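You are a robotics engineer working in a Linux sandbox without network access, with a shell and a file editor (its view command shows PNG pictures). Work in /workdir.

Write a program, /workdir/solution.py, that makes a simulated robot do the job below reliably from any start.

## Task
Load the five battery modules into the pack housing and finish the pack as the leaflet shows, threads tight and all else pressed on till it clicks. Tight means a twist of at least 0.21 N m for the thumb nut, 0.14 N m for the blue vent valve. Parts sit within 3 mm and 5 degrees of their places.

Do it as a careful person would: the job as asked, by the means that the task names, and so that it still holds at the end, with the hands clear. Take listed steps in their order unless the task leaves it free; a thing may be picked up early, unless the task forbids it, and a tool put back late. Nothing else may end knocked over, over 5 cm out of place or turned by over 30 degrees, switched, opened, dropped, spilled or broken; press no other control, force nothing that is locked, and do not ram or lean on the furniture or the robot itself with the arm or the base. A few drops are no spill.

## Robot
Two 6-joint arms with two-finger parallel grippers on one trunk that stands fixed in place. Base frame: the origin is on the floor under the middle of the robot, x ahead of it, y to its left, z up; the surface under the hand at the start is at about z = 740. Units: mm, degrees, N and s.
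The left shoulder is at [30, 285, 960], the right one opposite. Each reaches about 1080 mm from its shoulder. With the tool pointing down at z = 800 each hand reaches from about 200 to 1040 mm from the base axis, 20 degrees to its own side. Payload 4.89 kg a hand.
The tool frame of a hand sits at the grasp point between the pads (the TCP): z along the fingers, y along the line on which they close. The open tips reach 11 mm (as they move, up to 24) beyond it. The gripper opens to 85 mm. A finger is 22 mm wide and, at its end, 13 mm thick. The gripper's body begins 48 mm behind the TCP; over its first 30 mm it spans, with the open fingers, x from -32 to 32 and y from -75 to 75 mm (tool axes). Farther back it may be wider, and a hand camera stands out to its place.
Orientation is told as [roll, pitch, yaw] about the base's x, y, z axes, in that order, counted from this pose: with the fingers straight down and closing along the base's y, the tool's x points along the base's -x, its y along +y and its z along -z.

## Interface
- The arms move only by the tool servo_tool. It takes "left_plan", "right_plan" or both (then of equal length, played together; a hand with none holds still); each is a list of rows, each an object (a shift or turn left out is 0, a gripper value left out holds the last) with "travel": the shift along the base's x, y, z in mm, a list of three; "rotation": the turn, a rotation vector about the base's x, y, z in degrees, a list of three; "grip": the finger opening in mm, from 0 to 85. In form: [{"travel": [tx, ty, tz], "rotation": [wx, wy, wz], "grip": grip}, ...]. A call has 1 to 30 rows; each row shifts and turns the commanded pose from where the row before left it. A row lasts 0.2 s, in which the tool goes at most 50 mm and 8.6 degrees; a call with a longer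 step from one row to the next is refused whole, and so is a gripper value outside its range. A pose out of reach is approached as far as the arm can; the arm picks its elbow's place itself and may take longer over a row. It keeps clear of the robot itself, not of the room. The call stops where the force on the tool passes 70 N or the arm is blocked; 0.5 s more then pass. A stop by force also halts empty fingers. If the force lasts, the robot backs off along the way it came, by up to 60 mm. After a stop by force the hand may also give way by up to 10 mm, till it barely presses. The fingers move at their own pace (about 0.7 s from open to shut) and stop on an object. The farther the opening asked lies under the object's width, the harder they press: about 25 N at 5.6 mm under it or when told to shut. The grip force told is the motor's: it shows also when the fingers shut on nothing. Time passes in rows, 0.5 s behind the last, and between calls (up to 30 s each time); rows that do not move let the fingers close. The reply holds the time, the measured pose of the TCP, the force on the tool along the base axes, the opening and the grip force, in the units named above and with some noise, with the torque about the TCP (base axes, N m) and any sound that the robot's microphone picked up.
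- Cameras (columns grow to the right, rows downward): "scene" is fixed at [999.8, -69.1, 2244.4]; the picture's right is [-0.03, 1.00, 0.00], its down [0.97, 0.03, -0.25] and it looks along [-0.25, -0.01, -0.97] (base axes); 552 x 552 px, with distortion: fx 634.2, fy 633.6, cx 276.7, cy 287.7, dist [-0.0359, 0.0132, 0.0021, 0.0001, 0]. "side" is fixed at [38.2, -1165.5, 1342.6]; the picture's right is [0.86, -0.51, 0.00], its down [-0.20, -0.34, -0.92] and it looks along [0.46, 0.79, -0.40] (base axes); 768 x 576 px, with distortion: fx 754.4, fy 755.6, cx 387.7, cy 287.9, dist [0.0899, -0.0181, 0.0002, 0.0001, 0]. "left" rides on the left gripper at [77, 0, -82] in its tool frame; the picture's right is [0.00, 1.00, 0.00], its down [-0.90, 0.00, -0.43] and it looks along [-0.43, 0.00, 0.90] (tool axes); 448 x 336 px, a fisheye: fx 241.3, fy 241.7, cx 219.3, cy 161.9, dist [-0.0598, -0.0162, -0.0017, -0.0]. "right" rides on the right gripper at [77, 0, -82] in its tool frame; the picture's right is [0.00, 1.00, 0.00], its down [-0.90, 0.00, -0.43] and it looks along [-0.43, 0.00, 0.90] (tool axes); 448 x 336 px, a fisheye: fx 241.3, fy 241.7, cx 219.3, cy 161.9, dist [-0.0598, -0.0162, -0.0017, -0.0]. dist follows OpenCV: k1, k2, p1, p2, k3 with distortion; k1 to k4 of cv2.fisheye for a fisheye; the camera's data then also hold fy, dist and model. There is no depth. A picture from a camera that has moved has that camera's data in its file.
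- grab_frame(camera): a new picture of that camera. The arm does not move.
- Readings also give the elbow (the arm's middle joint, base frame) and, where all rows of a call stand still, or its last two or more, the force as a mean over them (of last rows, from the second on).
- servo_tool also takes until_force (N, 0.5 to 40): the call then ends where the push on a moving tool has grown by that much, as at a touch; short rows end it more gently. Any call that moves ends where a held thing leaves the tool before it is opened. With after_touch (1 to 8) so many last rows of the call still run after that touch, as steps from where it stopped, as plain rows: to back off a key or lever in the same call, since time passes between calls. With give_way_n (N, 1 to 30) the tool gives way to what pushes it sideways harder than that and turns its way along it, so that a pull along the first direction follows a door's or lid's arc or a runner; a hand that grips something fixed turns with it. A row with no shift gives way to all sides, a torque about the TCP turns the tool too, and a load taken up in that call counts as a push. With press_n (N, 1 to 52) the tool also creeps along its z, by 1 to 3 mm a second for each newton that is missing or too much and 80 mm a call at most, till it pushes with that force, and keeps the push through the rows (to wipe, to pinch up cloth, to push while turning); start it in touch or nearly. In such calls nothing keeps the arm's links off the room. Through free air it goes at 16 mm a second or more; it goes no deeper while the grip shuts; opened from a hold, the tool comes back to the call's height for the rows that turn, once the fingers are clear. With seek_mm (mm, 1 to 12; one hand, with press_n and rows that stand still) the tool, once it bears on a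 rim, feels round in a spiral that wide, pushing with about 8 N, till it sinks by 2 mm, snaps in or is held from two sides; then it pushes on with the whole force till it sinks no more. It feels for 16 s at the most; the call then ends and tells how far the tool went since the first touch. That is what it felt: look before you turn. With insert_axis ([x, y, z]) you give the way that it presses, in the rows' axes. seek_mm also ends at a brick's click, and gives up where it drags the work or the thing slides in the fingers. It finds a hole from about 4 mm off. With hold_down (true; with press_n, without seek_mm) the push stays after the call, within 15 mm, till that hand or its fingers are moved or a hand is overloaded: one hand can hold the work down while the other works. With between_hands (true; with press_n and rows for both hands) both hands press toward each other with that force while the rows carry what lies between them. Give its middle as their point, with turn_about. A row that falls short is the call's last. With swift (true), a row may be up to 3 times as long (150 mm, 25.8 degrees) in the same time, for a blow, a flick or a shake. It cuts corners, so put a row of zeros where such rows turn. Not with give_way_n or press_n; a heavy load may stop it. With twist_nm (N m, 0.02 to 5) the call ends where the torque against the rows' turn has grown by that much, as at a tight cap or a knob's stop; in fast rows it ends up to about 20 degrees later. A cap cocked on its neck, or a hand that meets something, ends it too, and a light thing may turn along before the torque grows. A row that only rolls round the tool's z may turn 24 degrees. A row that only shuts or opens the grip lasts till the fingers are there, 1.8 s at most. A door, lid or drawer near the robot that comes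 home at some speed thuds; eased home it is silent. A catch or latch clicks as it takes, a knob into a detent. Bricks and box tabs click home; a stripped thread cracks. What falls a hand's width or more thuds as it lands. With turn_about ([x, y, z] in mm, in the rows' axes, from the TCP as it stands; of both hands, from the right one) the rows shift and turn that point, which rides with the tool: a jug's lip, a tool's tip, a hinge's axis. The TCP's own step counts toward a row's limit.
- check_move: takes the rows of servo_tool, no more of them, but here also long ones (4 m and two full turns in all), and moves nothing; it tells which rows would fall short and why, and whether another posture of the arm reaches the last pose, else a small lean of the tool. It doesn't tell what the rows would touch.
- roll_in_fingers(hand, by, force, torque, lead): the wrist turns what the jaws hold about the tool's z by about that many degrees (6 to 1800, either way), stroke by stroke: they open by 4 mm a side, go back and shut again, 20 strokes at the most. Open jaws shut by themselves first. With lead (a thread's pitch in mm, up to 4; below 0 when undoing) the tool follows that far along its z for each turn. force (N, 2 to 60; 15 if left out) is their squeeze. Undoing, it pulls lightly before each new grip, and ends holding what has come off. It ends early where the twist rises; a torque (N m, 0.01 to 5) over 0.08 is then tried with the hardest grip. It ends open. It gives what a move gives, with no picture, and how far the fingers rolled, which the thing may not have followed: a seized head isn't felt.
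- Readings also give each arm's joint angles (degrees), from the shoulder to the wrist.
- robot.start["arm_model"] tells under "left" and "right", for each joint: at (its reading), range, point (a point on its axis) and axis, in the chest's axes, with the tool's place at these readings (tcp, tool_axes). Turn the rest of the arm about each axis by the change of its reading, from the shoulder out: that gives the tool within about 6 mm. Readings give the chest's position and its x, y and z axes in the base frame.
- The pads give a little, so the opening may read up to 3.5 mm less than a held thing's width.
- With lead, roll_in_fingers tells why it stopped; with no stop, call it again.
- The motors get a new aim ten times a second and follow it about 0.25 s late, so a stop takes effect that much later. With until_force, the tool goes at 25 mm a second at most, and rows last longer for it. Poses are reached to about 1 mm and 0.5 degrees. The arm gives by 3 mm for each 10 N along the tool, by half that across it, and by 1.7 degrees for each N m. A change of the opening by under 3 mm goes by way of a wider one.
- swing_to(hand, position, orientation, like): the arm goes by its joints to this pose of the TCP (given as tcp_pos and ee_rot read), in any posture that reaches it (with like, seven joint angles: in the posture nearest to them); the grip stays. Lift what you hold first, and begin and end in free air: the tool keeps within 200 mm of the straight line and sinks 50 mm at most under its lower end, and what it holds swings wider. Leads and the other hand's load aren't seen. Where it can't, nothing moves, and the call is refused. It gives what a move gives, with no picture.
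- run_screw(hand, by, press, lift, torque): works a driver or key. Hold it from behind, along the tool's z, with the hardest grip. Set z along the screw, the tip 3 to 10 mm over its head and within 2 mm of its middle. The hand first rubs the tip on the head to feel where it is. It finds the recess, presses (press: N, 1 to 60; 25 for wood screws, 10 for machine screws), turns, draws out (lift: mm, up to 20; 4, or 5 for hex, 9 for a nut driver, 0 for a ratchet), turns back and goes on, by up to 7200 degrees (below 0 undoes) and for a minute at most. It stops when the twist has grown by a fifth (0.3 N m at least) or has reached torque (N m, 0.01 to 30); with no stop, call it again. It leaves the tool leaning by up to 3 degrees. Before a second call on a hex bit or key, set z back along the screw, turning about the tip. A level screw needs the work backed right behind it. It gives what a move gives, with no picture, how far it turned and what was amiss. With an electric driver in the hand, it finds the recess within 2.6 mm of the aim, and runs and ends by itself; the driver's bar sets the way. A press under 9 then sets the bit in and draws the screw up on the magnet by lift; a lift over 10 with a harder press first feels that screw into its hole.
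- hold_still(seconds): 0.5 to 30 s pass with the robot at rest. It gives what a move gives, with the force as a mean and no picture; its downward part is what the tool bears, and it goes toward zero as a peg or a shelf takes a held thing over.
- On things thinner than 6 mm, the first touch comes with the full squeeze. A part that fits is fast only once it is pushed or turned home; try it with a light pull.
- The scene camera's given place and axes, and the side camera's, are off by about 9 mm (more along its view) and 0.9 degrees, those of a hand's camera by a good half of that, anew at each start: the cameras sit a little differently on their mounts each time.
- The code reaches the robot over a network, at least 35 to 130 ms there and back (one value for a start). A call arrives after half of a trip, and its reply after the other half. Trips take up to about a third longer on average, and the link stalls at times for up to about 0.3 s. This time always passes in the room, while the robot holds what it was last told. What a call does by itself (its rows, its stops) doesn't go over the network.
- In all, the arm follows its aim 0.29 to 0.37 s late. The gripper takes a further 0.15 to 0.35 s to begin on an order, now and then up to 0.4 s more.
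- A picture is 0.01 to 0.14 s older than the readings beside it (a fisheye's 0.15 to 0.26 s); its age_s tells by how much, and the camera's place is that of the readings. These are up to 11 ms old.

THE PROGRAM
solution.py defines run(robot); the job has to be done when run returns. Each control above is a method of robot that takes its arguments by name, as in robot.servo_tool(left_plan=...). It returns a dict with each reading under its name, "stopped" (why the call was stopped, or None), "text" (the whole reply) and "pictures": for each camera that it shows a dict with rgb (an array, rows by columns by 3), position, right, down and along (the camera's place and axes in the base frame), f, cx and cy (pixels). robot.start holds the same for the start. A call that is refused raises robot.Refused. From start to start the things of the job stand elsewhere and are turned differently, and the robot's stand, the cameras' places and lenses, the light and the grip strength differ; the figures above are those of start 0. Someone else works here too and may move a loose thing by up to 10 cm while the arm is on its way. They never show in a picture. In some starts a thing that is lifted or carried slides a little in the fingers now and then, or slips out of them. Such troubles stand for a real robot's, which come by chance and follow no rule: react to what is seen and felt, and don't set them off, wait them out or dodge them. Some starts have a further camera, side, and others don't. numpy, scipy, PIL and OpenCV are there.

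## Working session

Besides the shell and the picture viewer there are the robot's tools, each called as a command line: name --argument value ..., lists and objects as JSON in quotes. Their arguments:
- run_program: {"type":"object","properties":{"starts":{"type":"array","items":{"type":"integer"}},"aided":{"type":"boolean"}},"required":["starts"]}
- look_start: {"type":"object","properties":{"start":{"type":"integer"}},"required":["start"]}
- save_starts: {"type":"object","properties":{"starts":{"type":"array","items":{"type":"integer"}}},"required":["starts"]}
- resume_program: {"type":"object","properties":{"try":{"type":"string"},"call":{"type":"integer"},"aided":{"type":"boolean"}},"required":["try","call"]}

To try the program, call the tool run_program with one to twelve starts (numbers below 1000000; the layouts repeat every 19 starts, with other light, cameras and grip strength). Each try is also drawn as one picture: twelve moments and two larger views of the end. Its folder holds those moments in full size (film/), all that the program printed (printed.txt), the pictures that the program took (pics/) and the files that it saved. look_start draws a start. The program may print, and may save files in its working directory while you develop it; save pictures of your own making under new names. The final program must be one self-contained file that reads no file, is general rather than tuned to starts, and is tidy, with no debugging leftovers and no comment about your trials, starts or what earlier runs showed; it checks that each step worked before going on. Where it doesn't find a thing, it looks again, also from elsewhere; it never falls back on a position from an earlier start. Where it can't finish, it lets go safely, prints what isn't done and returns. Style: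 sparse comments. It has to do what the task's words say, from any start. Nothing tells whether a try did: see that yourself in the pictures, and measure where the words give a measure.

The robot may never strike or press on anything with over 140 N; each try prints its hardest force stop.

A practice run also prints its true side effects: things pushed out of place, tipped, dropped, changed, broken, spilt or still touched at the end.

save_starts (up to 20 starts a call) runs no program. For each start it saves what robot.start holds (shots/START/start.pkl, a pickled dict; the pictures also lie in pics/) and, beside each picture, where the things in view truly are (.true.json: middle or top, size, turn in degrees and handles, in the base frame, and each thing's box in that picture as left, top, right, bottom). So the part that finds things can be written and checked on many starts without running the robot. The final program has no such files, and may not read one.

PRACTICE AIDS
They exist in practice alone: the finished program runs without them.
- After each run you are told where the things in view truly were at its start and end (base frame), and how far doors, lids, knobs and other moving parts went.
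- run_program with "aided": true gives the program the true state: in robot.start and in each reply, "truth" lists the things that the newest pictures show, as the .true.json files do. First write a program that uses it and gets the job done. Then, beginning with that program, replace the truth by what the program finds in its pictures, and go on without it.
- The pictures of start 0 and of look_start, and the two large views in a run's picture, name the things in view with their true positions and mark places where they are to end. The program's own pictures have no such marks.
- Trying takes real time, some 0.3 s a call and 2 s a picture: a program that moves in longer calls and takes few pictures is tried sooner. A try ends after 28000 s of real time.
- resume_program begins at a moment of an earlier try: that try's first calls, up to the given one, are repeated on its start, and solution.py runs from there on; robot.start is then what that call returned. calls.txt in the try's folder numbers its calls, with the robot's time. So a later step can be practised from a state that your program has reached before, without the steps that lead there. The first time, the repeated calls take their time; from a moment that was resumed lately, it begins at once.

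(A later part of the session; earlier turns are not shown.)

```bash
cd /workdir; ls; ls runs | tail -40; wc -l src/*; cat src/p1_model.py
```

```text
build.sh
dev
pics
runs
shots
solution.py
src
start0
011_start0
012_start0
012_start38
013_start0
013_start38
013_start57
013_start76
014_start1
014_start10
014_start11
014_start12
014_start17
014_start2
014_start3
014_start5
014_start6
014_start7
014_start8
014_start9
015_start1
015_start2
016_start0
017_start1
017_start12
017_start2
017_start5
017_start6
017_start9
018_start10
018_start11
018_start13
018_start14
018_start15
018_start16
018_start18
018_start3
018_start4
018_start7
018_start8
018_start9
   30 src/dev_tail.py
  279 src/p1_model.py
  353 src/p2_vision.py
  150 src/p3_arm.py
  541 src/p4_job.py
 1353 total
"""Assembles the battery pack in the order of the leaflet.

Poses are 4x4 matrices or [x, y, z, roll, pitch, yaw] in mm and degrees. A hand's frame sits at
its TCP with z toward the wrist; a part's frame sits at the middle of its underside.
"""
from collections import namedtuple
from dataclasses import dataclass
from functools import cache, cached_property
from itertools import groupby, product

import cv2
import numpy as np
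from scipy.optimize import least_squares
from scipy.spatial import cKDTree
from scipy.spatial.transform import Rotation

TABLE = 740.0
SIDES = {'left': 1, 'right': -1}


# ---------------------------------------------------------------- geometry

def frame(x=0, y=0, z=0, roll=0, pitch=0, yaw=0):
    T = np.eye(4)
    T[:3, :3] = Rotation.from_euler('xyz', [roll, pitch, yaw], degrees=True).as_matrix()
    T[:3, 3] = x, y, z
    return T


def numbers(T):
    return np.r_[T[:3, 3], Rotation.from_matrix(T[:3, :3]).as_euler('xyz', degrees=True)]


def apply(T, points):
    return np.asarray(points, float) @ T[:3, :3].T + T[:3, 3]


inv = np.linalg.inv
norm = np.linalg.norm


def wrap(angle, period=360):
    return (angle + period / 2) % period - period / 2


def heading(T):
    return np.degrees(np.arctan2(T[1, 0], T[0, 0]))


def tilt(T):
    return np.degrees(np.arccos(np.clip(T[2, 2], -1, 1)))


def box(x0, x1, y0, y1):
    return np.array([[x0, y0], [x1, y0], [x1, y1], [x0, y1]], float)


def plate(half_x, half_y, x=0, y=0):
    return box(x - half_x, x + half_x, y - half_y, y + half_y)


def disc(radius, x=0, y=0):
    a = np.arange(28) * np.pi / 14
    return np.c_[x + radius * np.cos(a), y + radius * np.sin(a)]


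def stadium(half_length, radius):
    a = np.linspace(-np.pi / 2, np.pi / 2, 13)
    end = np.c_[half_length + radius * np.cos(a), radius * np.sin(a)]
    return np.vstack([end, -end])


class Prism(namedtuple('Prism', 'outline z0 z1 colour', defaults=[None])):
    """A convex outline drawn up from z0 to z1."""

    @cached_property
    def points(self):
        """Points along its upper and lower rim."""
        ends = zip(self.outline, np.roll(self.outline, -1, 0))
        rim = np.vstack([np.linspace(a, b, int(norm(b - a) / 7) + 1, endpoint=False) for a, b in ends])
        return np.vstack([np.c_[rim, np.full(len(rim), z)] for z in (self.z1, self.z0)])

    def entry(self, eye, points):
        """Where the rays from eye through points enter it (1 is at the point, inf is a miss)."""
        side = np.roll(self.outline, -1, 0) - self.outline
        normals = np.vstack([np.c_[side[:, 1], -side[:, 0], np.zeros(len(side))], [0, 0, 1], [0, 0, -1]])
        levels = np.r_[(normals[:-2, :2] * self.outline).sum(1), self.z1, -self.z0]
        slope = (points - eye) @ normals.T
        t = (levels - normals @ eye) / np.where(slope == 0, 1e-9, slope)
        first, last = np.where(slope < 0, t, -np.inf).max(1), np.where(slope >= 0, t, np.inf).min(1)
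        return np.where((first < last) & (last > 0), first, np.inf)

    def silhouette(self, eye):
        """Rows of point, tangent and outward direction along its outline as seen from eye."""
        side = np.roll(self.outline, -1, 0) - self.outline
        length = norm(side, axis=1)
        along = side / length[:, None]
        out = np.c_[along[:, 1], -along[:, 0]]
        facing = ((eye[:2] - self.outline) * out).sum(1) > 0
        rows = []
        for i, corner in enumerate(self.outline):
            for z, up, seen in ((self.z1, 1, eye[2] > self.z1), (self.z0, -1, eye[2] < self.z0)):
                if facing[i] != seen:
                    rows += [[*(corner + a * side[i]), z, *along[i], 0, *out[i], up] for a in stations(length[i])]
            if facing[i] != facing[i - 1] and self.z1 - self.z0 > 8:
                rows += [[*corner, self.z0 + a * (self.z1 - self.z0), 0, 0, 1, *(out[i] + out[i - 1]), 0]
                         for a in stations(self.z1 - self.z0)]
        return np.array(rows).reshape(-1, 9)


def stations(length):
    count = max(1, int(length / 2.6))
    at = (np.arange(count) + .5) / count
    return at[1:-1] if count > 2 else at


# ---------------------------------------------------------------- the kit

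# Weights of red, green and blue that make each colour stand out from its surroundings.
CONTRAST = {
    'red': (.8, -.6, -.2), 'orange': (.6, 0, -.8), 'yellow': (.3, .4, -.9), 'brass': (.3, .4, -.9),
    'green': (-.7, .9, -.4), 'blue': (-.7, -.6, 1.1), 'dark': (-.3, -.3, -.4), 'grey': (.3, -.2, -.9),
    'hole': (-.5, -.5, 0), 'white': (.7, .2, 0), 'paper': (.7, .2, 0),
}


@dataclass(eq=False)
class Kind:
    name: str
    prisms: list
    period: float = 0        # it looks the same after this turn; 0 if it is round
    width: float = 0         # between the pads
    tips: float = 0          # height of the fingertips on it
    shifts: tuple = (0,)     # places along it where it may be gripped
    top: float = 0           # height of the face to press on

    def edges(self, eye):
        """Rows of point, tangent, outward direction and contrast of the edges seen from eye."""
        rows = []
        for prism in self.prisms:
            if prism.colour in CONTRAST:
                edge = prism.silhouette(eye)
                for other in self.prisms:
                    if other is not prism:
                        t = other.entry(eye, edge[:, :3] + .5 * edge[:, 6:])
                        edge = edge[t == np.inf if other.colour == prism.colour else t >= 1]
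                rows.append(np.c_[edge, np.tile(CONTRAST[prism.colour], (len(edge), 1))])
        return np.vstack(rows)

    @cached_property
    def points(self):
        return np.vstack([prism.points for prism in self.prisms])

    @cached_property
    def length(self):
        return np.ptp(self.points[:, 0])


def cap(name, radius, height, colour, tips=9):
    prisms = [Prism(disc(radius), 0, height - 2, colour), Prism(disc(radius - 1.2), height - 2, height, colour)]
    if colour == 'yellow':
        prisms.append(Prism(disc(5), height, height + .1, 'solid'))
    return Kind(name, prisms, 0, 2 * radius, tips, top=height)


MODULE = Kind('module', [
    Prism(box(44, 60, -26, 26), 0, 40, 'red'), Prism(box(-60, -44, -26, 26), 0, 40, 'dark'),
    Prism(plate(44, 26), 0, 40), Prism(plate(33, 20), 40, 40.1, 'metal'),
    Prism(disc(10, 45), 40, 41), Prism(disc(10, -45), 40, 41),
    Prism(disc(3.5, 45), 41, 53), Prism(disc(3.5, -45), 41, 53)], 360, 52, 24, (0, 22, -22, 36, -36), 40)
BAR = Kind('clamp bar', [
    Prism(plate(210, 12), 0, 10, 'grey'), Prism(disc(5, 198), 10, 10.1), Prism(disc(5, -198), 10, 10.1)],
    180, 24, 2.5, top=10)
NUT = Kind('thumb nut', [
    Prism(disc(15), 6.7, 19, 'brass'), Prism(disc(9), 0, 6.7), Prism(disc(4), 19, 19.1, 'hole')], 0, 30, 7, top=19)
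LINK = Kind('link', [
    Prism(stadium(36, 10.9), 16, 19.8, 'orange'), Prism(disc(10.8, 36), 0, 16, 'orange'),
    Prism(disc(10.8, -36), 0, 16, 'orange')], 180, 22, 8, (0, 20, -20, 34, -34), 19.8)
RED_COVER = cap('red pole cover', 11.9, 22.2, 'red')
BLACK_COVER = cap('black pole cover', 11.9, 22.2, 'dark')
COOLANT_CAP = cap('coolant cap', 12.3, 22.8, 'yellow')
VALVE = cap('vent valve', 13.9, 20, 'blue', 6)
CONTROLLER = Kind('controller', [
    Prism(plate(35.2, 16.9), 0, 32.2, 'green'), Prism(box(-10.6, 31.6, -11.2, 11.2), 32.2, 32.3, 'white'),
    Prism(box(-31.4, -15.2, -11, 11), 32.2, 38), Prism(box(-31.4, -15.2, -11, 11), 38, 38.1, 'white')],
    360, 34, 14, (0, 12, -12), 32.3)
PLUG = Kind('service plug', [
    Prism(plate(25.8, 15.8), 15, 21, 'orange'), Prism(plate(21.3, 6.6), 21, 45.3, 'orange'),
    Prism(plate(20, 10.6), 0, 15, 'dark')], 180, 14, 25, top=45.3)
BAR_REST = 12
STAND = Kind('stand', [Prism(plate(110, 8), 0, 4), *[Prism(plate(8, 25, x), 0, BAR_REST) for x in (-110, 110)]])
LEAFLET = Kind('leaflet', [Prism(box(0, 302, -211, 211), -1, 0, 'paper')], 360)
LEAFLET_SLOPE = 60

# The housing's frame sits on the table under the middle bay, x toward the ports.
BAYS = 72 * np.arange(-2, 3)
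RED_END = (-1, 1, -1, 1, -1)
FLOOR, RIM, STUD_Y = 22, 38, 198


class HousingKind(Kind):
    WALLS = [Prism(box(-61, 61, y + 27, y + 45), 0, RIM - .3) for y in (-216, *BAYS)] + [
        Prism(box(61, 123, -213, 213), 0, RIM - .3), Prism(box(-75, -61, -213, 213), 0, RIM - .3)]

    def edges(self, eye):
        rows = []

        def line(a, b, count, out, contrast):
            along = np.subtract(b, a) / norm(np.subtract(b, a))
            rows.extend([*p, *along, *out, *contrast] for p in np.linspace(a, b, count))

        bright = np.full(3, 1 / 3)
        for y, red in zip(BAYS, RED_END):
            for s in (-1, 1):
                line((39.4 * s, y - 20, FLOOR), (39.4 * s, y + 20, FLOOR), 9, (-s, 0, 0),
                     CONTRAST['red' if s == red else 'dark'])
                if (eye[1] - y) * s > 50:
                    line((-45, y + 28.3 * s, RIM), (45, y + 28.3 * s, RIM), 10, (0, -s, 0), bright)
        for s in (-1, 1):
            line((-52, 213.5 * s, RIM), (112, 213.5 * s, RIM), 25, (0, s, 0), bright)
        line((123.5, -200, RIM), (123.5, 200, RIM), 45, (1, 0, 0), bright)
        rows = np.array(rows)
        for wall in self.WALLS:
            rows = rows[wall.entry(eye, rows[:, :3]) >= 1]
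        return rows


HOUSING = HousingKind('housing', [Prism(box(-75, 123.5, -213.5, 213.5), RIM - 1, RIM, 'white')] + [
    prism for y, red in zip(BAYS, RED_END) for prism in (
        Prism(plate(61, 28, 0, y), RIM, RIM + .1), Prism(plate(9, 22, 48 * red, y), FLOOR, FLOOR + .1, 'red'),
        Prism(plate(36, 20, 0, y), FLOOR, FLOOR + .1, 'table'))], 360)
HOUSING_SOLID = Kind('housing', [
    Prism(box(-74, 123.5, -213.5, 213.5), 0, RIM), Prism(box(-81.5, 133, -224, 224), 0, 13),
    *[Prism(disc(r, 0, s * STUD_Y), RIM, z) for s in (-1, 1) for r, z in ((4, 89), (9, 60))],
    *[Prism(disc(7, 99, y), RIM, 60) for y in (-182, -125, -50)]])

# A step's part ends with its underside at x, y, z in the housing's frame and first meets its seat at the
# height entry. drag is the force that it may meet on the way in, press the push that it gets on its top.
# It is let go at release over its place: on top of its thread, or where the fingers would meet a stud.
Step = namedtuple('Step', 'kind x y z yaw entry drag press twist release', defaults=[5.5, 22, 0, 0])
JOB = [
    *[Step(MODULE, 0, y, FLOOR, 90 - 90 * red, RIM, 2, 6, release=7 * (abs(y) > 100)) for y, red in zip(BAYS, RED_END)],
    Step(BAR, 0, 0, 62, 90, 89, 2, 6),
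    *[Step(NUT, 0, y, 72, 0, 89, press=4, twist=.21, release=7.6) for y in (-STUD_Y, STUD_Y)],
    *[Step(LINK, x, y, 62.7, 90, 75) for x, y in ((-45, -108), (45, -36), (-45, 36), (45, 108))],
    Step(RED_COVER, -45, 144, 62.5, 0, 75), Step(BLACK_COVER, 45, -144, 62.5, 0, 75),
    *[Step(COOLANT_CAP, 99, y, 42.5, 0, 57.5) for y in (-182, -125)],
    Step(VALVE, 99, -50, 53.2, 0, 63, press=4, twist=.14, release=4.5),
    Step(CONTROLLER, 99, 135, 38, 90, 45), Step(PLUG, 99, 35, 39, 90, 52)]
THREAD_PITCH = 1.25


# ---------------------------------------------------------------- the gripper

def tip_reach(opening):
    return np.interp(opening, [0, 12, 24, 36, 52, 70, 85], [23.8, 24.1, 24.1, 22.9, 20.7, 16.1, 11])


def gripper_boxes(opening):
    """Rows of x0, x1, y0, y1 and the lowest z, for one half of the hand (y > 0)."""
    pad, tip = opening / 2, -tip_reach(opening)
    return np.array([[-11, 11, pad, pad + 13, tip], [-14, 14, pad, pad + 30, tip + 39],
                     [-18, 18, 12, 75, 29], [-36, 36, 0, 75, 47], [-102, 0, 0, 26, 64], [-62, 62, 0, 62, 170]])


def clearance(hand, opening, points):
    """The least gap between the points and the gripper, or the space above it."""
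    x, y, z = apply(inv(hand), points).T[:, :, None]
    x0, x1, y0, y1, low = gripper_boxes(opening).T
    return np.maximum.reduce([x0 - x, x - x1, y0 - abs(y), abs(y) - y1, low - z]).min(initial=99)


def lowest_point(hand, opening):
    corners = [(x, y, low) for x0, x1, _, y1, low in gripper_boxes(opening) for x in (x0, x1) for y in (-y1, y1)]
    return apply(hand, corners)[:, 2].min()


CAMERA_MOUNT = np.eye(4)
CAMERA_MOUNT[:3] = np.c_[frame(pitch=-25.54)[:3, :3] @ [[0, 1, 0], [1, 0, 0], [0, 0, -1]], [-77, 0, 82]]
```

```bash
cd /workdir; cat src/p2_vision.py
```

```text
# ---------------------------------------------------------------- pictures

class View:
    """A picture with its camera's pose; hand is the hand's pose for a camera that rides on one."""

    def __init__(self, camera, picture, correction, hand=None, opening=85):
        self.camera, self.hand, self.opening = camera, hand, opening
        self.rgb = np.array(picture['rgb'], np.float32) + 3
        if hand is None:
            axes = np.array([picture[key] for key in ('right', 'down', 'along')], float).T
            self.nominal = np.r_[np.c_[Rotation.from_matrix(axes).as_matrix(), picture['position']], [[0, 0, 0, 1]]]
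        else:
            self.nominal = hand @ CAMERA_MOUNT
        self.pose = self.nominal @ correction
        self.focus = np.array([picture['f'], picture.get('fy', picture['f'])])
        self.centre = np.array([picture['cx'], picture['cy']])
        self.dist = picture.get('dist', [0] * 5)
        self.fisheye = picture.get('model') == 'fisheye'
        self.usable = self.find_usable()
        self.rgb *= 110 / self.table_colour()

    @property
    def eye(self):
        return self.pose[:3, 3]

    def project(self, points):
        q = (points - self.eye) @ self.pose[:3, :3]
        if self.fisheye:
            r = np.hypot(q[..., 0], q[..., 1])
            angle = np.minimum(np.arctan2(r, q[..., 2]), 1.45)
            scale = angle * np.polyval([*self.dist[3::-1], 1], angle ** 2) / np.maximum(r, 1e-9)
            return q[..., :2] * scale[..., None] * self.focus + self.centre
        x, y = np.moveaxis(np.clip(q[..., :2] / np.maximum(q[..., 2:], 1e-3), -1.2, 1.2), -1, 0)
        k1, k2, p1, p2, k3 = self.dist
        r2 = x * x + y * y
        gain = np.polyval([k3, k2, k1, 1], r2)
        return np.stack([x * gain + 2 * p1 * x * y + p2 * (r2 + 2 * x * x),
                         y * gain + p1 * (r2 + 2 * y * y) + 2 * p2 * x * y], -1) * self.focus + self.centre

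    def find_usable(self):
        mask = np.zeros(self.rgb.shape[:2], np.uint8)
        mask[3:-3, 3:-3] = 1
        if self.hand is not None:
            rows, columns = np.indices(mask.shape)
            mask[np.hypot(columns - self.centre[0], rows - self.centre[1]) > 222] = 0
            for x0, x1, y0, y1, low in gripper_boxes(self.opening)[:4]:
                for s in (-1, 1):
                    solid = Prism(box(x0 - 1, x1 + 1, s * y0, s * (y1 + 2)), low - 1, 70)
                    outline = self.project(apply(self.hand, solid.points))
                    cv2.fillConvexPoly(mask, cv2.convexHull(outline.round().astype(np.int32)), 0)
        return cv2.erode(mask, np.ones((3, 3), np.uint8))

    def table_colour(self):
        """The table is the large bluish surface; all colours are told relative to it."""
        rgb = cv2.blur(self.rgb, (5, 5))
        rgb = rgb[(self.usable > 0) & (rgb.max(2) > 45)]
        blueness = np.log(rgb[:, 2] / rgb[:, 0])
        return np.median(rgb[abs(blueness - np.percentile(blueness, 88)) < .1], 0)

    def sample(self, image, pixels, method=cv2.INTER_LINEAR):
        return cv2.remap(image, pixels.astype(np.float32), None, method)

    def measure(self, edges, span):
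        """Finds each edge near where it should be: pixel, normal, and whether it was seen."""
        point, along, out, contrast = np.split(edges, 4, 1)
        pixel = self.project(point)
        along = self.project(point + .2 * along) - pixel
        along /= norm(along, axis=1, keepdims=True) + 1e-12
        normal = along[:, ::-1] * [-1, 1]
        normal *= np.sign(((self.project(point + .2 * out) - pixel) * normal).sum(1))[:, None]
        steps = np.arange(-span - 1, span + 1.01, .5)
        line = pixel[:, None] + steps[:, None] * normal[:, None]
        colours = sum(self.sample(self.rgb, line + k * along[:, None], cv2.INTER_CUBIC) for k in (-1, 0, 1)) / 3
        profile = (colours * contrast[:, None]).sum(2)
        fall = profile[:, :-2] - profile[:, 2:]
        a, b, c, steps = fall[:, :-2], fall[:, 1:-1], fall[:, 2:], steps[2:-2]
        peaks = np.where((b >= a) & (b >= c), b, 0)
        best = np.arange(len(point)), np.argmax(peaks * np.exp(-.5 * (steps / span) ** 2), 1)
        offset = steps[best[1]] + .25 * (a[best] - c[best]) / np.minimum(a[best] - 2 * b[best] + c[best], -1e-6)
        return pixel + normal * offset[:, None], normal, peaks[best] > 4.5

    def visible(self, points):
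        return self.sample(self.usable, self.project(points)[None], cv2.INTER_NEAREST)[0] > 0

    def colours(self):
        """Masks of the colours, judged against the table's colour nearby."""
        rgb = cv2.GaussianBlur(self.rgb, (0, 0), .6)
        relative = np.log(rgb / 110)
        plain = np.float32(self.usable * (np.ptp(relative, axis=2) < .15) * (abs(relative.mean(2)) < .6))
        table = (cv2.GaussianBlur(rgb * plain[..., None], (0, 0), 16) + .03 * 110) / (
            cv2.GaussianBlur(plain, (0, 0), 16)[..., None] + .03)
        r, g, b = np.moveaxis(np.log(rgb / table), -1, 0)
        warm, cool, light = r - g - .16, b - g + .13, np.maximum(np.maximum(r, g), b)
        strength, hue = np.hypot(warm, cool), np.degrees(np.arctan2(cool, warm))

        def within(first, last, least=.27):
            return ((hue - first) % 360 < last - first) & (strength > least)

        is_ = {'red': within(-23, 30, .35), 'orange': within(-62, -23), 'yellow': within(-112, -62),
               'green': within(-185, -112, .2), 'blue': (b - g > .13) & (b - r > .13)}
        coloured = is_['red'] | is_['orange'] | is_['yellow'] | is_['green'] | is_['blue']
        is_['white'] = is_['metal'] = ~coloured & (r > .42) & (strength < .27)
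        is_['dark'] = is_['grey'] = ~coloured & ~is_['white'] & ((r - b > .125) | (light < -.8))
        is_['table'] = ~coloured & ~is_['white'] & ~is_['dark']
        is_['brass'] = within(-112, -52) | is_['white']
        is_['paper'] = is_['white'] | is_['yellow'] | is_['orange']
        is_['hole'] = cv2.morphologyEx(r.copy(), cv2.MORPH_BLACKHAT, disc_kernel(11 if self.fisheye else 3)) > .15
        is_['solid'] = ~is_['hole']
        return is_


Fit = namedtuple('Fit', 'pose quality points pixels normals')
ON_TABLE = (30, 30, 0, 0, 0, 20)


def fit(view, kind, pose, freedom=ON_TABLE, spans=(6, 4, 3, 2, 2), axes=np.eye(4)):
    """Moves the model till its edges lie on the picture's; freedom is its leeway along and about axes."""
    freedom = np.array(freedom, float)
    free = np.flatnonzero(freedom)
    pivot = frame(*apply(pose, [0, 0, kind.top / 2]))
    pivot[:3, :3] = axes[:3, :3]
    start, shift = inv(pivot) @ pose, np.zeros(6)

    def moved(by):
        return pivot @ frame(*by) @ start

    for span in spans:
        pose = moved(shift)
        local = kind.edges(apply(inv(pose), view.eye))
        edges = np.c_[apply(pose, local[:, :3]), local[:, 3:6] @ pose[:3, :3].T, local[:, 6:9] @ pose[:3, :3].T,
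                      local[:, 9:]]
        shown = view.visible(edges[:, :3]) if len(edges) else np.zeros(0, bool)
        if shown.sum() < 10:
            return Fit(pose, 0, *np.zeros((3, 0, 3)))
        pixels, normals, seen = view.measure(edges[shown], span)
        points, pixels, normals = local[shown][seen, :3], pixels[seen], normals[seen]

        def misfit(by):
            return ((view.project(apply(moved(by), points)) - pixels) * normals).sum(1)

        error = misfit(shift)
        slope = np.array([(misfit(shift + 1e-3 * np.eye(6)[k]) - error) / 1e-3 for k in free]).T
        prior, step = 1 / freedom[free] ** 2, np.zeros(len(free))
        for _ in range(12):
            weighted = slope.T / (1 + ((error + slope @ step) / (.2 * span)) ** 2)
            step = -np.linalg.solve(weighted @ slope + np.diag(prior), weighted @ error + prior * shift[free])
        shift[free] += step
    close = abs(error + slope @ step) < .8
    return Fit(moved(shift), close.sum() / max(shown.sum(), .4 * len(local)), points[close], pixels[close],
               normals[close])


class Plan:
    """A picture's colours laid out on a level plane, in which the models are sought."""
    CELL = 2.0
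    CORNER = np.array([250.0, -800.0])
    SHAPE = (600, 800)

    def __init__(self, view, table=TABLE):
        self.view, self.table, self.level = view, table, table + 15
        grid = np.moveaxis(np.indices(self.SHAPE), 0, -1) * self.CELL + self.CORNER
        points = np.dstack([grid, np.full(self.SHAPE, self.level)])
        pixels = view.project(points)
        steep = norm(grid - view.eye[:2], axis=2) < 1.6 * (view.eye[2] - self.level)
        self.open = view.sample(view.usable, pixels, cv2.INTER_NEAREST) * steep.astype(np.float32)
        self.maps = {name: view.sample(np.float32(mask), pixels) for name, mask in view.colours().items()}
        self.tabletop = self.find_tabletop()

    def find_tabletop(self):
        _, labels, stats, _ = cv2.connectedComponentsWithStats(
            cv2.erode(np.uint8(self.maps['table'] * self.open > .5), disc_kernel(2)))
        wide = 1 + np.flatnonzero(stats[1:, 4] > .25 * stats[1:, 4].max(initial=0))
        hull = np.zeros(self.SHAPE, np.uint8)
        if len(wide):
            cv2.fillConvexPoly(hull, cv2.convexHull(cv2.findNonZero(np.uint8(np.isin(labels, wide)))), 1)
        return hull

    def cells(self, points):
        eye = self.view.eye
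        scale = (eye[2] - self.level) / np.maximum(eye[2] - points[:, 2:], 30)
        return (eye[:2] + (points[:, :2] - eye[:2]) * scale - self.CORNER) / self.CELL

    def draw(self, image, corner, pose, prism, value):
        outline = self.cells(apply(pose, prism.points))[:, ::-1] - corner[::-1]
        cv2.fillConvexPoly(image, cv2.convexHull((outline * 16).round().astype(np.int32)), value, shift=4)

    def shadow(self, part):
        mask = np.zeros(self.SHAPE, np.uint8)
        for prism in part.kind.prisms:
            self.draw(mask, np.zeros(2), part.pose, prism, 1)
        return mask

    def cover(self, part):
        """Takes what this part explains out of the search."""
        self.open *= 1 - cv2.dilate(self.shadow(part), np.ones((5, 5), np.uint8))

    def shares(self, part):
        """How much of the part's place is open to view, and how much of it shows bare table."""
        place = self.shadow(part) > 0
        if not place.any():
            return 0, 0
        return self.open[place].mean(), (self.open * self.maps['table'])[place].mean()

    def match(self, kind, pose, reach):
        """The best score of the model within reach (mm) of this pose, and its pose there."""
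        cells = self.cells(apply(pose, kind.points))
        corner = np.floor(cells.min(0)).astype(int) - 5
        size = np.ceil(cells.max(0)).astype(int) + 6 - corner
        slack = int(reach / self.CELL)
        low, high = corner - slack, corner + size + slack
        if size.max() > 500 or (high <= 0).any() or (low >= self.SHAPE).any():
            return -1, pose
        eye = apply(inv(pose), self.view.eye)
        order = range(len(kind.prisms))
        if kind is not HOUSING:
            order = sorted(order, key=lambda i: (kind.prisms[i].z1 * np.sign(eye[2] - kind.top / 2),
                                                 -norm(kind.prisms[i].outline.mean(0) - eye[:2])))
        picture = np.zeros(size, np.uint8)
        names = [None, *sorted({prism.colour for prism in kind.prisms if prism.colour})]
        for i in order:
            self.draw(picture, corner, pose, kind.prisms[i], 1 + names.index(kind.prisms[i].colour))
        body = (picture > 0).astype(np.uint8)
        ring = cv2.dilate(body, disc_kernel(4)) - cv2.dilate(body, disc_kernel(2))

        def window(image):
            inside = image[max(low[0], 0):high[0], max(low[1], 0):high[1]]
            before = np.maximum(-low, 0)
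            return np.pad(inside, np.c_[before, high - low - before - inside.shape])

        open_ = window(self.open)

        def share(name, region, least):
            region = np.float32(region)
            return cv2.matchTemplate(window(self.maps[name]) * open_, region, cv2.TM_CCORR) / np.maximum(
                cv2.matchTemplate(open_, region, cv2.TM_CCORR), least * region.sum() + 1e-3)

        score = weights = 0
        for k, name in enumerate(names):
            region = picture == k + 1
            if name and region.any():
                score = score + share(name, region, .7) * region.sum() ** .5
                weights += region.sum() ** .5
        score = score / max(weights, 1) * (.25 + .75 * share('table', ring, .35))
        best = np.unravel_index(np.argmax(score), score.shape)
        shift = (np.array(best) - slack) * self.CELL
        height = apply(pose, [0, 0, kind.top / 2])[2]
        shift *= (self.view.eye[2] - height) / (self.view.eye[2] - self.level)
        return score[best], frame(*shift) @ pose

    def blobs(self, name, least):
        """Middle and extent (mm) of the patches of a colour."""
        mask = np.uint8(self.maps[name] * self.open * self.tabletop > .5)
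        mask = cv2.morphologyEx(mask, cv2.MORPH_OPEN, disc_kernel(1))
        _, _, stats, middles = cv2.connectedComponentsWithStats(mask)
        return [(middle[::-1] * self.CELL + self.CORNER, max(stat[2:4]) * self.CELL)
                for stat, middle in zip(stats[1:], middles[1:]) if stat[4] * self.CELL ** 2 > least]

    def search(self, kind, poses, reach):
        score, pose = max((self.match(kind, pose, reach) for pose in poses), key=lambda found: found[0])
        return self.match(kind, pose, 8) if score > 0 else (score, pose)

    def find_housing(self):
        poses = [frame(600, 0, self.table, yaw=yaw) for yaw in range(-40, 41, 4)]
        score, pose = self.search(HOUSING, poses, 330)
        return self.search(HOUSING, [pose @ frame(yaw=yaw) for yaw in (-2, -1, 0, 1, 2)], 20)

    def find_leaflet(self):
        lean = frame(pitch=-LEAFLET_SLOPE)
        pose, turns, reach = frame(900, 0, self.table), range(-30, 31, 6), 330
        for _ in range(3):
            score, pose = self.search(LEAFLET, [pose @ frame(yaw=yaw) @ lean for yaw in turns], reach)
            pose, turns, reach = pose @ inv(lean), range(-6, 7, 2), 60
        return score, fit(self.view, LEAFLET, pose @ lean, spans=(8, 6, 4, 3, 2)).pose

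    def offers(self, kind):
        """Poses of this kind that would explain one of the patches of its colour."""
        key = kind.prisms[0]
        base = frame(*-key.outline.mean(0), self.table + (BAR_REST if kind is BAR else 0))
        turns = np.arange(0, kind.period or 1, 3 if kind is BAR else 12)
        for middle, extent in self.blobs(key.colour, .3 * cv2.contourArea(np.float32(key.outline))):
            poses = [frame(*middle, yaw=yaw) @ base for yaw in turns]
            score, pose = self.search(kind, poses, min(extent / 2, 60) + 6)
            if score > .6:
                result = fit(self.view, kind, pose, (4, 4, 0, 0, 0, 6 * bool(kind.period)),
                             (5, 3, 2, 2) if self.view.fisheye else (3, 2, 2))
                if result.quality > .4:
                    yield Part(kind, result.pose, score * result.quality), score

    def find_parts(self, kinds):
        """The parts that stand on the table; large ones explain a patch before small ones."""
        found = []
        for group in ([kind for kind in kinds if kind.length > 60], [kind for kind in kinds if kind.length <= 60]):
            for _ in range(3):
                count = len(found)
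                offers = [offer for kind in group for offer in self.offers(kind)]
                for part, score in sorted(offers, key=lambda offer: -offer[0].trust):
                    if self.match(part.kind, part.pose, 2)[0] > max(.58, score - .15):
                        found.append(part)
                        self.cover(part)
                if len(found) == count:
                    break
        return found


def calibrate(views, housing):
    """The housing's pose and the corrections of the cameras' mounts that fit all views best."""
    cameras = sorted({view.camera for view in views})
    start = numbers(housing)
    leeway = np.r_[50, 50, 1.5, 5, np.ravel([[10] * 3 + [.9] * 3 if camera == 'scene' else [6] * 3 + [.6] * 3
                                             for camera in cameras])]

    def unpack(x):
        corrections = {camera: frame(*x[4 + 6 * k:10 + 6 * k]) for k, camera in enumerate(cameras)}
        for view in views:
            view.pose = view.nominal @ corrections[view.camera]
        return frame(*start[:3] + x[:3], yaw=start[5] + x[3]), corrections

    def misfit(x):
        pose, _ = unpack(x)
        errors = np.concatenate([((view.project(apply(pose, found.points)) - found.pixels) * found.normals).sum(1)
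                                 for view, found in zip(views, fits) if found.quality > .3])
        return np.r_[errors / (1 + (errors / .6) ** 2) ** .25, x / leeway]

    guesses = [Plan(view).search(HOUSING, [housing @ frame(yaw=yaw) for yaw in (-2, 0, 2)], 50)[1] for view in views]
    fits = [fit(view, HOUSING, guess, (8, 8, 8, 1, 1, 2)) for view, guess in zip(views, guesses)]
    x = np.zeros(len(leeway))
    for spans in ((6, 4, 2), (3, 2), (2,), (2,)):
        x = least_squares(misfit, x, x_scale=leeway, max_nfev=25).x
        housing, corrections = unpack(x)
        slack = np.array([1, 1, 1, .2, .2, .2]) * (2 if len(spans) > 1 else .05)
        fits = [fit(view, HOUSING, housing, slack, spans) for view in views]
    return housing, corrections, [found.quality for found in fits]


def disc_kernel(radius):
    return cv2.getStructuringElement(cv2.MORPH_ELLIPSE, (2 * radius + 1,) * 2)


@dataclass(eq=False)
class Part:
    kind: Kind
    pose: np.ndarray
    trust: float = 1

    @property
    def xy(self):
        return self.pose[:2, 3]

    @property
    def points(self):
        return apply(self.pose, self.kind.points)
```

```bash
cd /workdir; cat src/p3_arm.py src/dev_tail.py; cat dev/rec.py dev/ed.py
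```

```text
# ---------------------------------------------------------------- the arms

UP = np.array([0, 0, 1, 0, 0, 0.])


class Trouble(Exception):
    """A step didn't go as it should."""


class Arm:
    """One arm. Its aim is where its rows have sent it, with a yaw that counts whole turns."""

    def __init__(self, robot, name):
        self.robot, self.name, self.side = robot, name, SIDES[name]
        self.reply = robot.start
        self.shoulder = np.add(robot.start['chest position'], robot.start['arm_model'][name]['point'][0])
        self.correction = np.eye(4)
        self.held = None
        self.sync()

    def read(self, key):
        return np.array(self.reply[f'{self.name}_{key}'], float)

    @property
    def measured(self):
        joints, angles = self.read('joint angles'), self.read('ee_rot')
        angles[2] += 360 * round((self.side * (joints[6] - joints[0]) - angles[2]) / 360)
        return np.r_[self.read('tcp_pos'), angles]

    @property
    def pose(self):
        return frame(*self.measured)

    @property
    def opening(self):
        return float(self.read('grip_width'))

    @property
    def wrench(self):
        return np.r_[self.read('force'), self.read('moment')]

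    @property
    def turn(self):
        return self.posture(self.pose)[2]

    def grips(self, kind):
        return abs(self.opening - kind.width) < 3.5 and self.read('grasp_force') > 5

    def sync(self):
        self.aim, self.doubt = self.measured, 1

    def posture(self, hand):
        """Stretch of the arm, its azimuth, the turn of the last joint, and points on the wrist."""
        axis = hand[:3, 2]
        wrist = hand[:3, 3] + 242 * axis
        dx, dy, _ = wrist - self.shoulder
        azimuth = np.arctan2(dy, dx) + self.side * np.arcsin(min(1, 134 / np.hypot(dx, dy)))
        lateral = np.array([-np.sin(azimuth), np.cos(azimuth), 0])
        outward = np.cross(lateral, axis) / norm(np.cross(lateral, axis))
        forearm = wrist - 100 * outward + self.side * 134 * lateral
        turn = np.arctan2(np.cross(outward, hand[:3, 0]) @ axis, outward @ hand[:3, 0])
        return (norm(forearm - self.shoulder), np.degrees(azimuth), np.degrees(turn),
                np.array([wrist, wrist - 100 * outward, forearm]))

    def reaches(self, hand):
        stretch, _, turn, _ = self.posture(hand)
        return stretch < 808 and abs(turn) < 163 and self.side * hand[1, 3] > -290

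    def unwound(self, hand):
        _, azimuth, turn, _ = self.posture(hand)
        goal = numbers(hand)
        goal[5] += 360 * round((azimuth + turn - goal[5]) / 360)
        return goal

    def play(self, rows, **options):
        self.reply = self.robot.servo_tool(**{f'{self.name}_plan': rows}, **options)
        return self.reply['stopped']

    def rest(self, rows=3):
        self.play([{}] * rows)

    def grip(self, opening):
        self.play([{'grip': float(np.clip(opening, 0, 85))}])

    def go(self, goal, pace=45, rest=0, grip=None, **options):
        """Goes straight to goal; tells whether a touch that was asked for ended the way."""
        change = goal - self.aim
        count = int(np.ceil(max(norm(change[:3]) / pace, norm(change[3:]) / 8, 1)))
        poses = [frame(*at[:3].round(1), *at[3:]) for at in np.linspace(self.aim, goal, count + 1)]
        rows = [{'travel': (b - a)[:3, 3].tolist(),
                 'rotation': Rotation.from_matrix((b @ inv(a))[:3, :3]).as_rotvec(degrees=True).tolist()}
                for a, b in zip(poses, poses[1:])] + [{}] * rest
        if grip is not None:
            rows[0]['grip'] = float(np.clip(grip, 0, 85))
        for first in range(0, len(rows), 30):
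            if self.play(rows[first:first + 30], **options):
                if 'until_force' in options and 'as was asked' in self.reply['text']:
                    self.aim = np.r_[goal[:2], self.measured[2], goal[3:]]
                    return True
                self.sync()
                raise Trouble(self.reply['stopped'])
        self.aim = np.array(goal, float)
        self.doubt += min(.5, norm(change[:3]) / 500 + norm(change[3:]) / 200)
        if norm((self.aim - self.measured)[:2]) > 10:
            self.sync()
            raise Trouble('the arm fell short')
        return False

    def go_level(self, z, **options):
        return self.go(np.r_[self.aim[:2], z, self.aim[3:]], **options)

    def trim(self):
        """Corrects the aim by a share of the error at rest in free air."""
        gain = self.doubt / (self.doubt + 1)
        self.aim = self.aim + gain * (self.measured - self.aim)
        self.doubt = self.doubt * (1 - gain) + .02

    def line_up(self, goal):
        """Comes down to goal in trimmed steps; returns the mean wrench on the way."""
        wrenches = []
        for height in (9, 6, 3, 0):
            self.go(goal + height * UP, pace=20, rest=2)
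            self.trim()
            wrenches.append(self.wrench)
        return np.mean(wrenches, 0)

    def twirl(self, angle, sink=0, rest=0, **options):
        """Turns about the upright axis; tells whether a twist that was asked for ended the turn."""
        count = int(abs(angle) / 20) + 1
        levels = np.linspace(self.aim[2], self.aim[2] - sink, count + 1).round(1)
        rows = [{'rotation': [0, 0, float(angle / count)], 'travel': [0, 0, float(z)]} for z in np.diff(levels)]
        if self.play(rows + [{}] * rest, **options):
            self.sync()
            if 'torque grew' not in self.reply['text']:
                raise Trouble(self.reply['stopped'])
            return True
        self.aim = self.aim + [0, 0, -sink, 0, 0, angle]
        return False

    def look(self):
        self.rest(2)
        picture = self.robot.grab_frame(camera=self.name)['pictures'][self.name]
        return View(self.name, picture, self.correction, self.pose, self.opening)

    def facing(self, point, distance, roll, pitch, yaw):
        """The hand's pose in which its camera looks at point."""
        turn = frame(0, 0, 0, roll, pitch, yaw)
        return frame(*point - apply(turn @ CAMERA_MOUNT, [0, 0, distance])) @ turn


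import pickle, time, traceback
LOG = open('log.txt', 'w')
def log(*a):
    print(*[np.round(x, 2).tolist() if isinstance(x, (np.ndarray, float, np.floating)) else x for x in a], file=LOG, flush=True)
class Recorder:
    def __init__(s, robot):
        s.r, s.start, s.Refused, s.n, s.last, s.calls = robot, robot.start, robot.Refused, 0, robot.start, 0
    def __getattr__(s, name):
        def call(**k):
            o = getattr(s.r, name)(**k); s.calls += 1
            if name == 'grab_frame':
                p = dict(o['pictures'][k['camera']]); p['camera'] = k['camera']; p['truth'] = o.get('truth')
                p['rgb'] = cv2.imencode('.png', np.asarray(p['rgb']))[1]
                p.update({key: v for key, v in s.last.items() if key.startswith(('left_', 'right_'))})
                pickle.dump(p, open(f'v{s.n:03d}.pkl', 'wb')); log(f'   #{s.calls} view {s.n}', k['camera']); s.n += 1
                return o
            s.last = o; h = 'left' if 'left_plan' in k or k.get('hand') == 'left' else 'right'
            ex = [l[:110] for l in o['text'].split('\n') if not l.startswith(('t:', 'left_', 'right_', 'chest', 'left joints', 'right joints', 'stops so far'))]
            f = lambda key: ' '.join(str(x) for x in o[f'{h}_{key}'])
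            log(f'   #{s.calls} {o["t"]}', h[0], len(k.get(h + '_plan', [])), f('tcp_pos'), 'R', f('ee_rot'), 'F', f('force'), 'M', f('moment'), 'g', o[h + '_grip_width'], o[h + '_grasp_force'], ' | '.join(ex))
            return o
        return call
_run = run
def run(robot):
    t = time.time()
    try: _run(Recorder(robot))
    except Exception: print(traceback.format_exc()[-1500:])
    print('real', round(time.time() - t), 'cpu', round(time.process_time()))
import sys,json,time,pickle,glob,os
exec(''.join(open(f).read() for f in sorted(glob.glob('/workdir/src/p[0-9]*.py'))))
np.set_printoptions(precision=2,suppress=True,linewidth=190,legacy='1.25')
NAMES={'small battery module':MODULE,'black clamp bar':BAR,'thumb nut':NUT,'orange busbar link':LINK,'red pole cover':RED_COVER,'black pole cover':BLACK_COVER,'yellow coolant cap':COOLANT_CAP}
PAL={'table':(120,90,60),'red':(0,0,255),'orange':(0,140,255),'yellow':(0,255,255),'green':(0,180,0),'blue':(255,0,0),'dark':(0,0,0),'white':(255,255,255)}
def labelimg(v):
    m=v.colours(); im=np.zeros(v.rgb.shape,np.uint8)
    for k,c in PAL.items(): im[m[k]]=c
    im[v.usable==0]=(90,0,90); return im
def show(v): return np.clip(v.rgb[...,::-1]*[1.15,1,.85],0,255).astype(np.uint8)
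def overlay(v,parts,s=1,im=None):
    im=cv2.resize(show(v) if im is None else im,None,fx=s,fy=s,interpolation=cv2.INTER_CUBIC)
    for k,T in parts:
        e=k.edges(apply(inv(T),v.eye))
        if not len(e): continue
        for u in v.project(apply(T,e[:,:3])): cv2.circle(im,tuple((((u+.5)*s-.5)*16).astype(int)),8,(0,255,0),-1,16,4)
    return im
def tile(ims,n):
    ims=list(ims); ims=[cv2.resize(i,ims[0].shape[1::-1]) for i in ims]
    while len(ims)%n: ims.append(np.zeros_like(ims[0]))
    return np.vstack([np.hstack(ims[i:i+n]) for i in range(0,len(ims),n)])
def save(ims,n,name='a'): cv2.imwrite(f'/workdir/pics/{name}.png',tile(ims,n))
def folder(run,start): return f'/workdir/runs/{run:03d}_start{start}'
def load(d,n,cor=None):
    p=pickle.load(open(f'{d}/v{n:03d}.pkl','rb')); p['rgb']=cv2.imdecode(p['rgb'],1); c=p['camera']
    C=(cor or {}).get(c,np.eye(4))
    v=View(c,p,C,frame(*p[c+'_tcp_pos'],*p[c+'_ee_rot']),p[c+'_grip_width']) if c in SIDES else View(c,p,C)
    v.p=p; return v
def loadall(d,cor=None): return [load(d,n,cor) for n in range(len(glob.glob(d+'/v*.pkl')))]
def zoom(v,kind,T,r=55,s=3.4,span=3,centre=None):
    u=v.project(apply(T,[[0,0,kind.top/2] if centre is None else centre]))[0]; M=np.array([[s,0,(r-u[0])*s],[0,s,(r-u[1])*s]])
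    im=cv2.warpAffine(show(v),M,(int(2*r*s),)*2,flags=cv2.INTER_CUBIC)
    e=kind.edges(apply(inv(T),v.eye)); E=np.c_[apply(T,e[:,:3]),e[:,3:6]@T[:3,:3].T,e[:,6:9]@T[:3,:3].T,e[:,9:]]; E=E[v.visible(E[:,:3])]
    if len(E):
        px,n,seen=v.measure(E,span)
        for q in v.project(E[:,:3]): cv2.circle(im,tuple(((M@[*q,1])*16).astype(int)),16,(255,0,255),-1,16,4)
        for q in px[seen]: cv2.circle(im,tuple(((M@[*q,1])*16).astype(int)),16,(0,255,0),-1,16,4)
    return im
def log(*a): pass
KIT={s.kind:sum(t.kind is s.kind for t in JOB) for s in JOB}
class Fake:
    def __init__(s,n): s.start=pickle.load(open(f'/workdir/shots/{n%19}/start.pkl','rb'))
def setup(run,st):
    d=folder(run,st)
    if not os.path.exists(d+'/cal.pkl'):
        V=loadall(d); n=next(i for i in range(1,99) if V[i].camera=='right'); n=next(i for i in range(n,99) if V[i].hand is None or V[i].camera=='left' or V[i].hand[2,3]<875 and abs(tilt(V[i].hand))<1 or i==n+7)
        pickle.dump(calibrate(V[:n],Plan(V[0]).find_housing()[1])[:2],open(d+'/cal.pkl','wb'))
    H,cor=pickle.load(open(d+'/cal.pkl','rb')); return d,H,cor
m,v,a,j='/workdir/src/p1_model.py','/workdir/src/p2_vision.py','/workdir/src/p3_arm.py','/workdir/src/p4_job.py'
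def sub(f,a,b,n=1):
    s=open(f).read(); assert s.count(a)==n,(f,a,s.count(a)); open(f,'w').write(s.replace(a,b))
def between(f,a,b,new):
    s=open(f).read(); i=s.index(a); k=s.index(b,i+1) if b else len(s); open(f,'w').write(s[:i]+new+s[k:])
```

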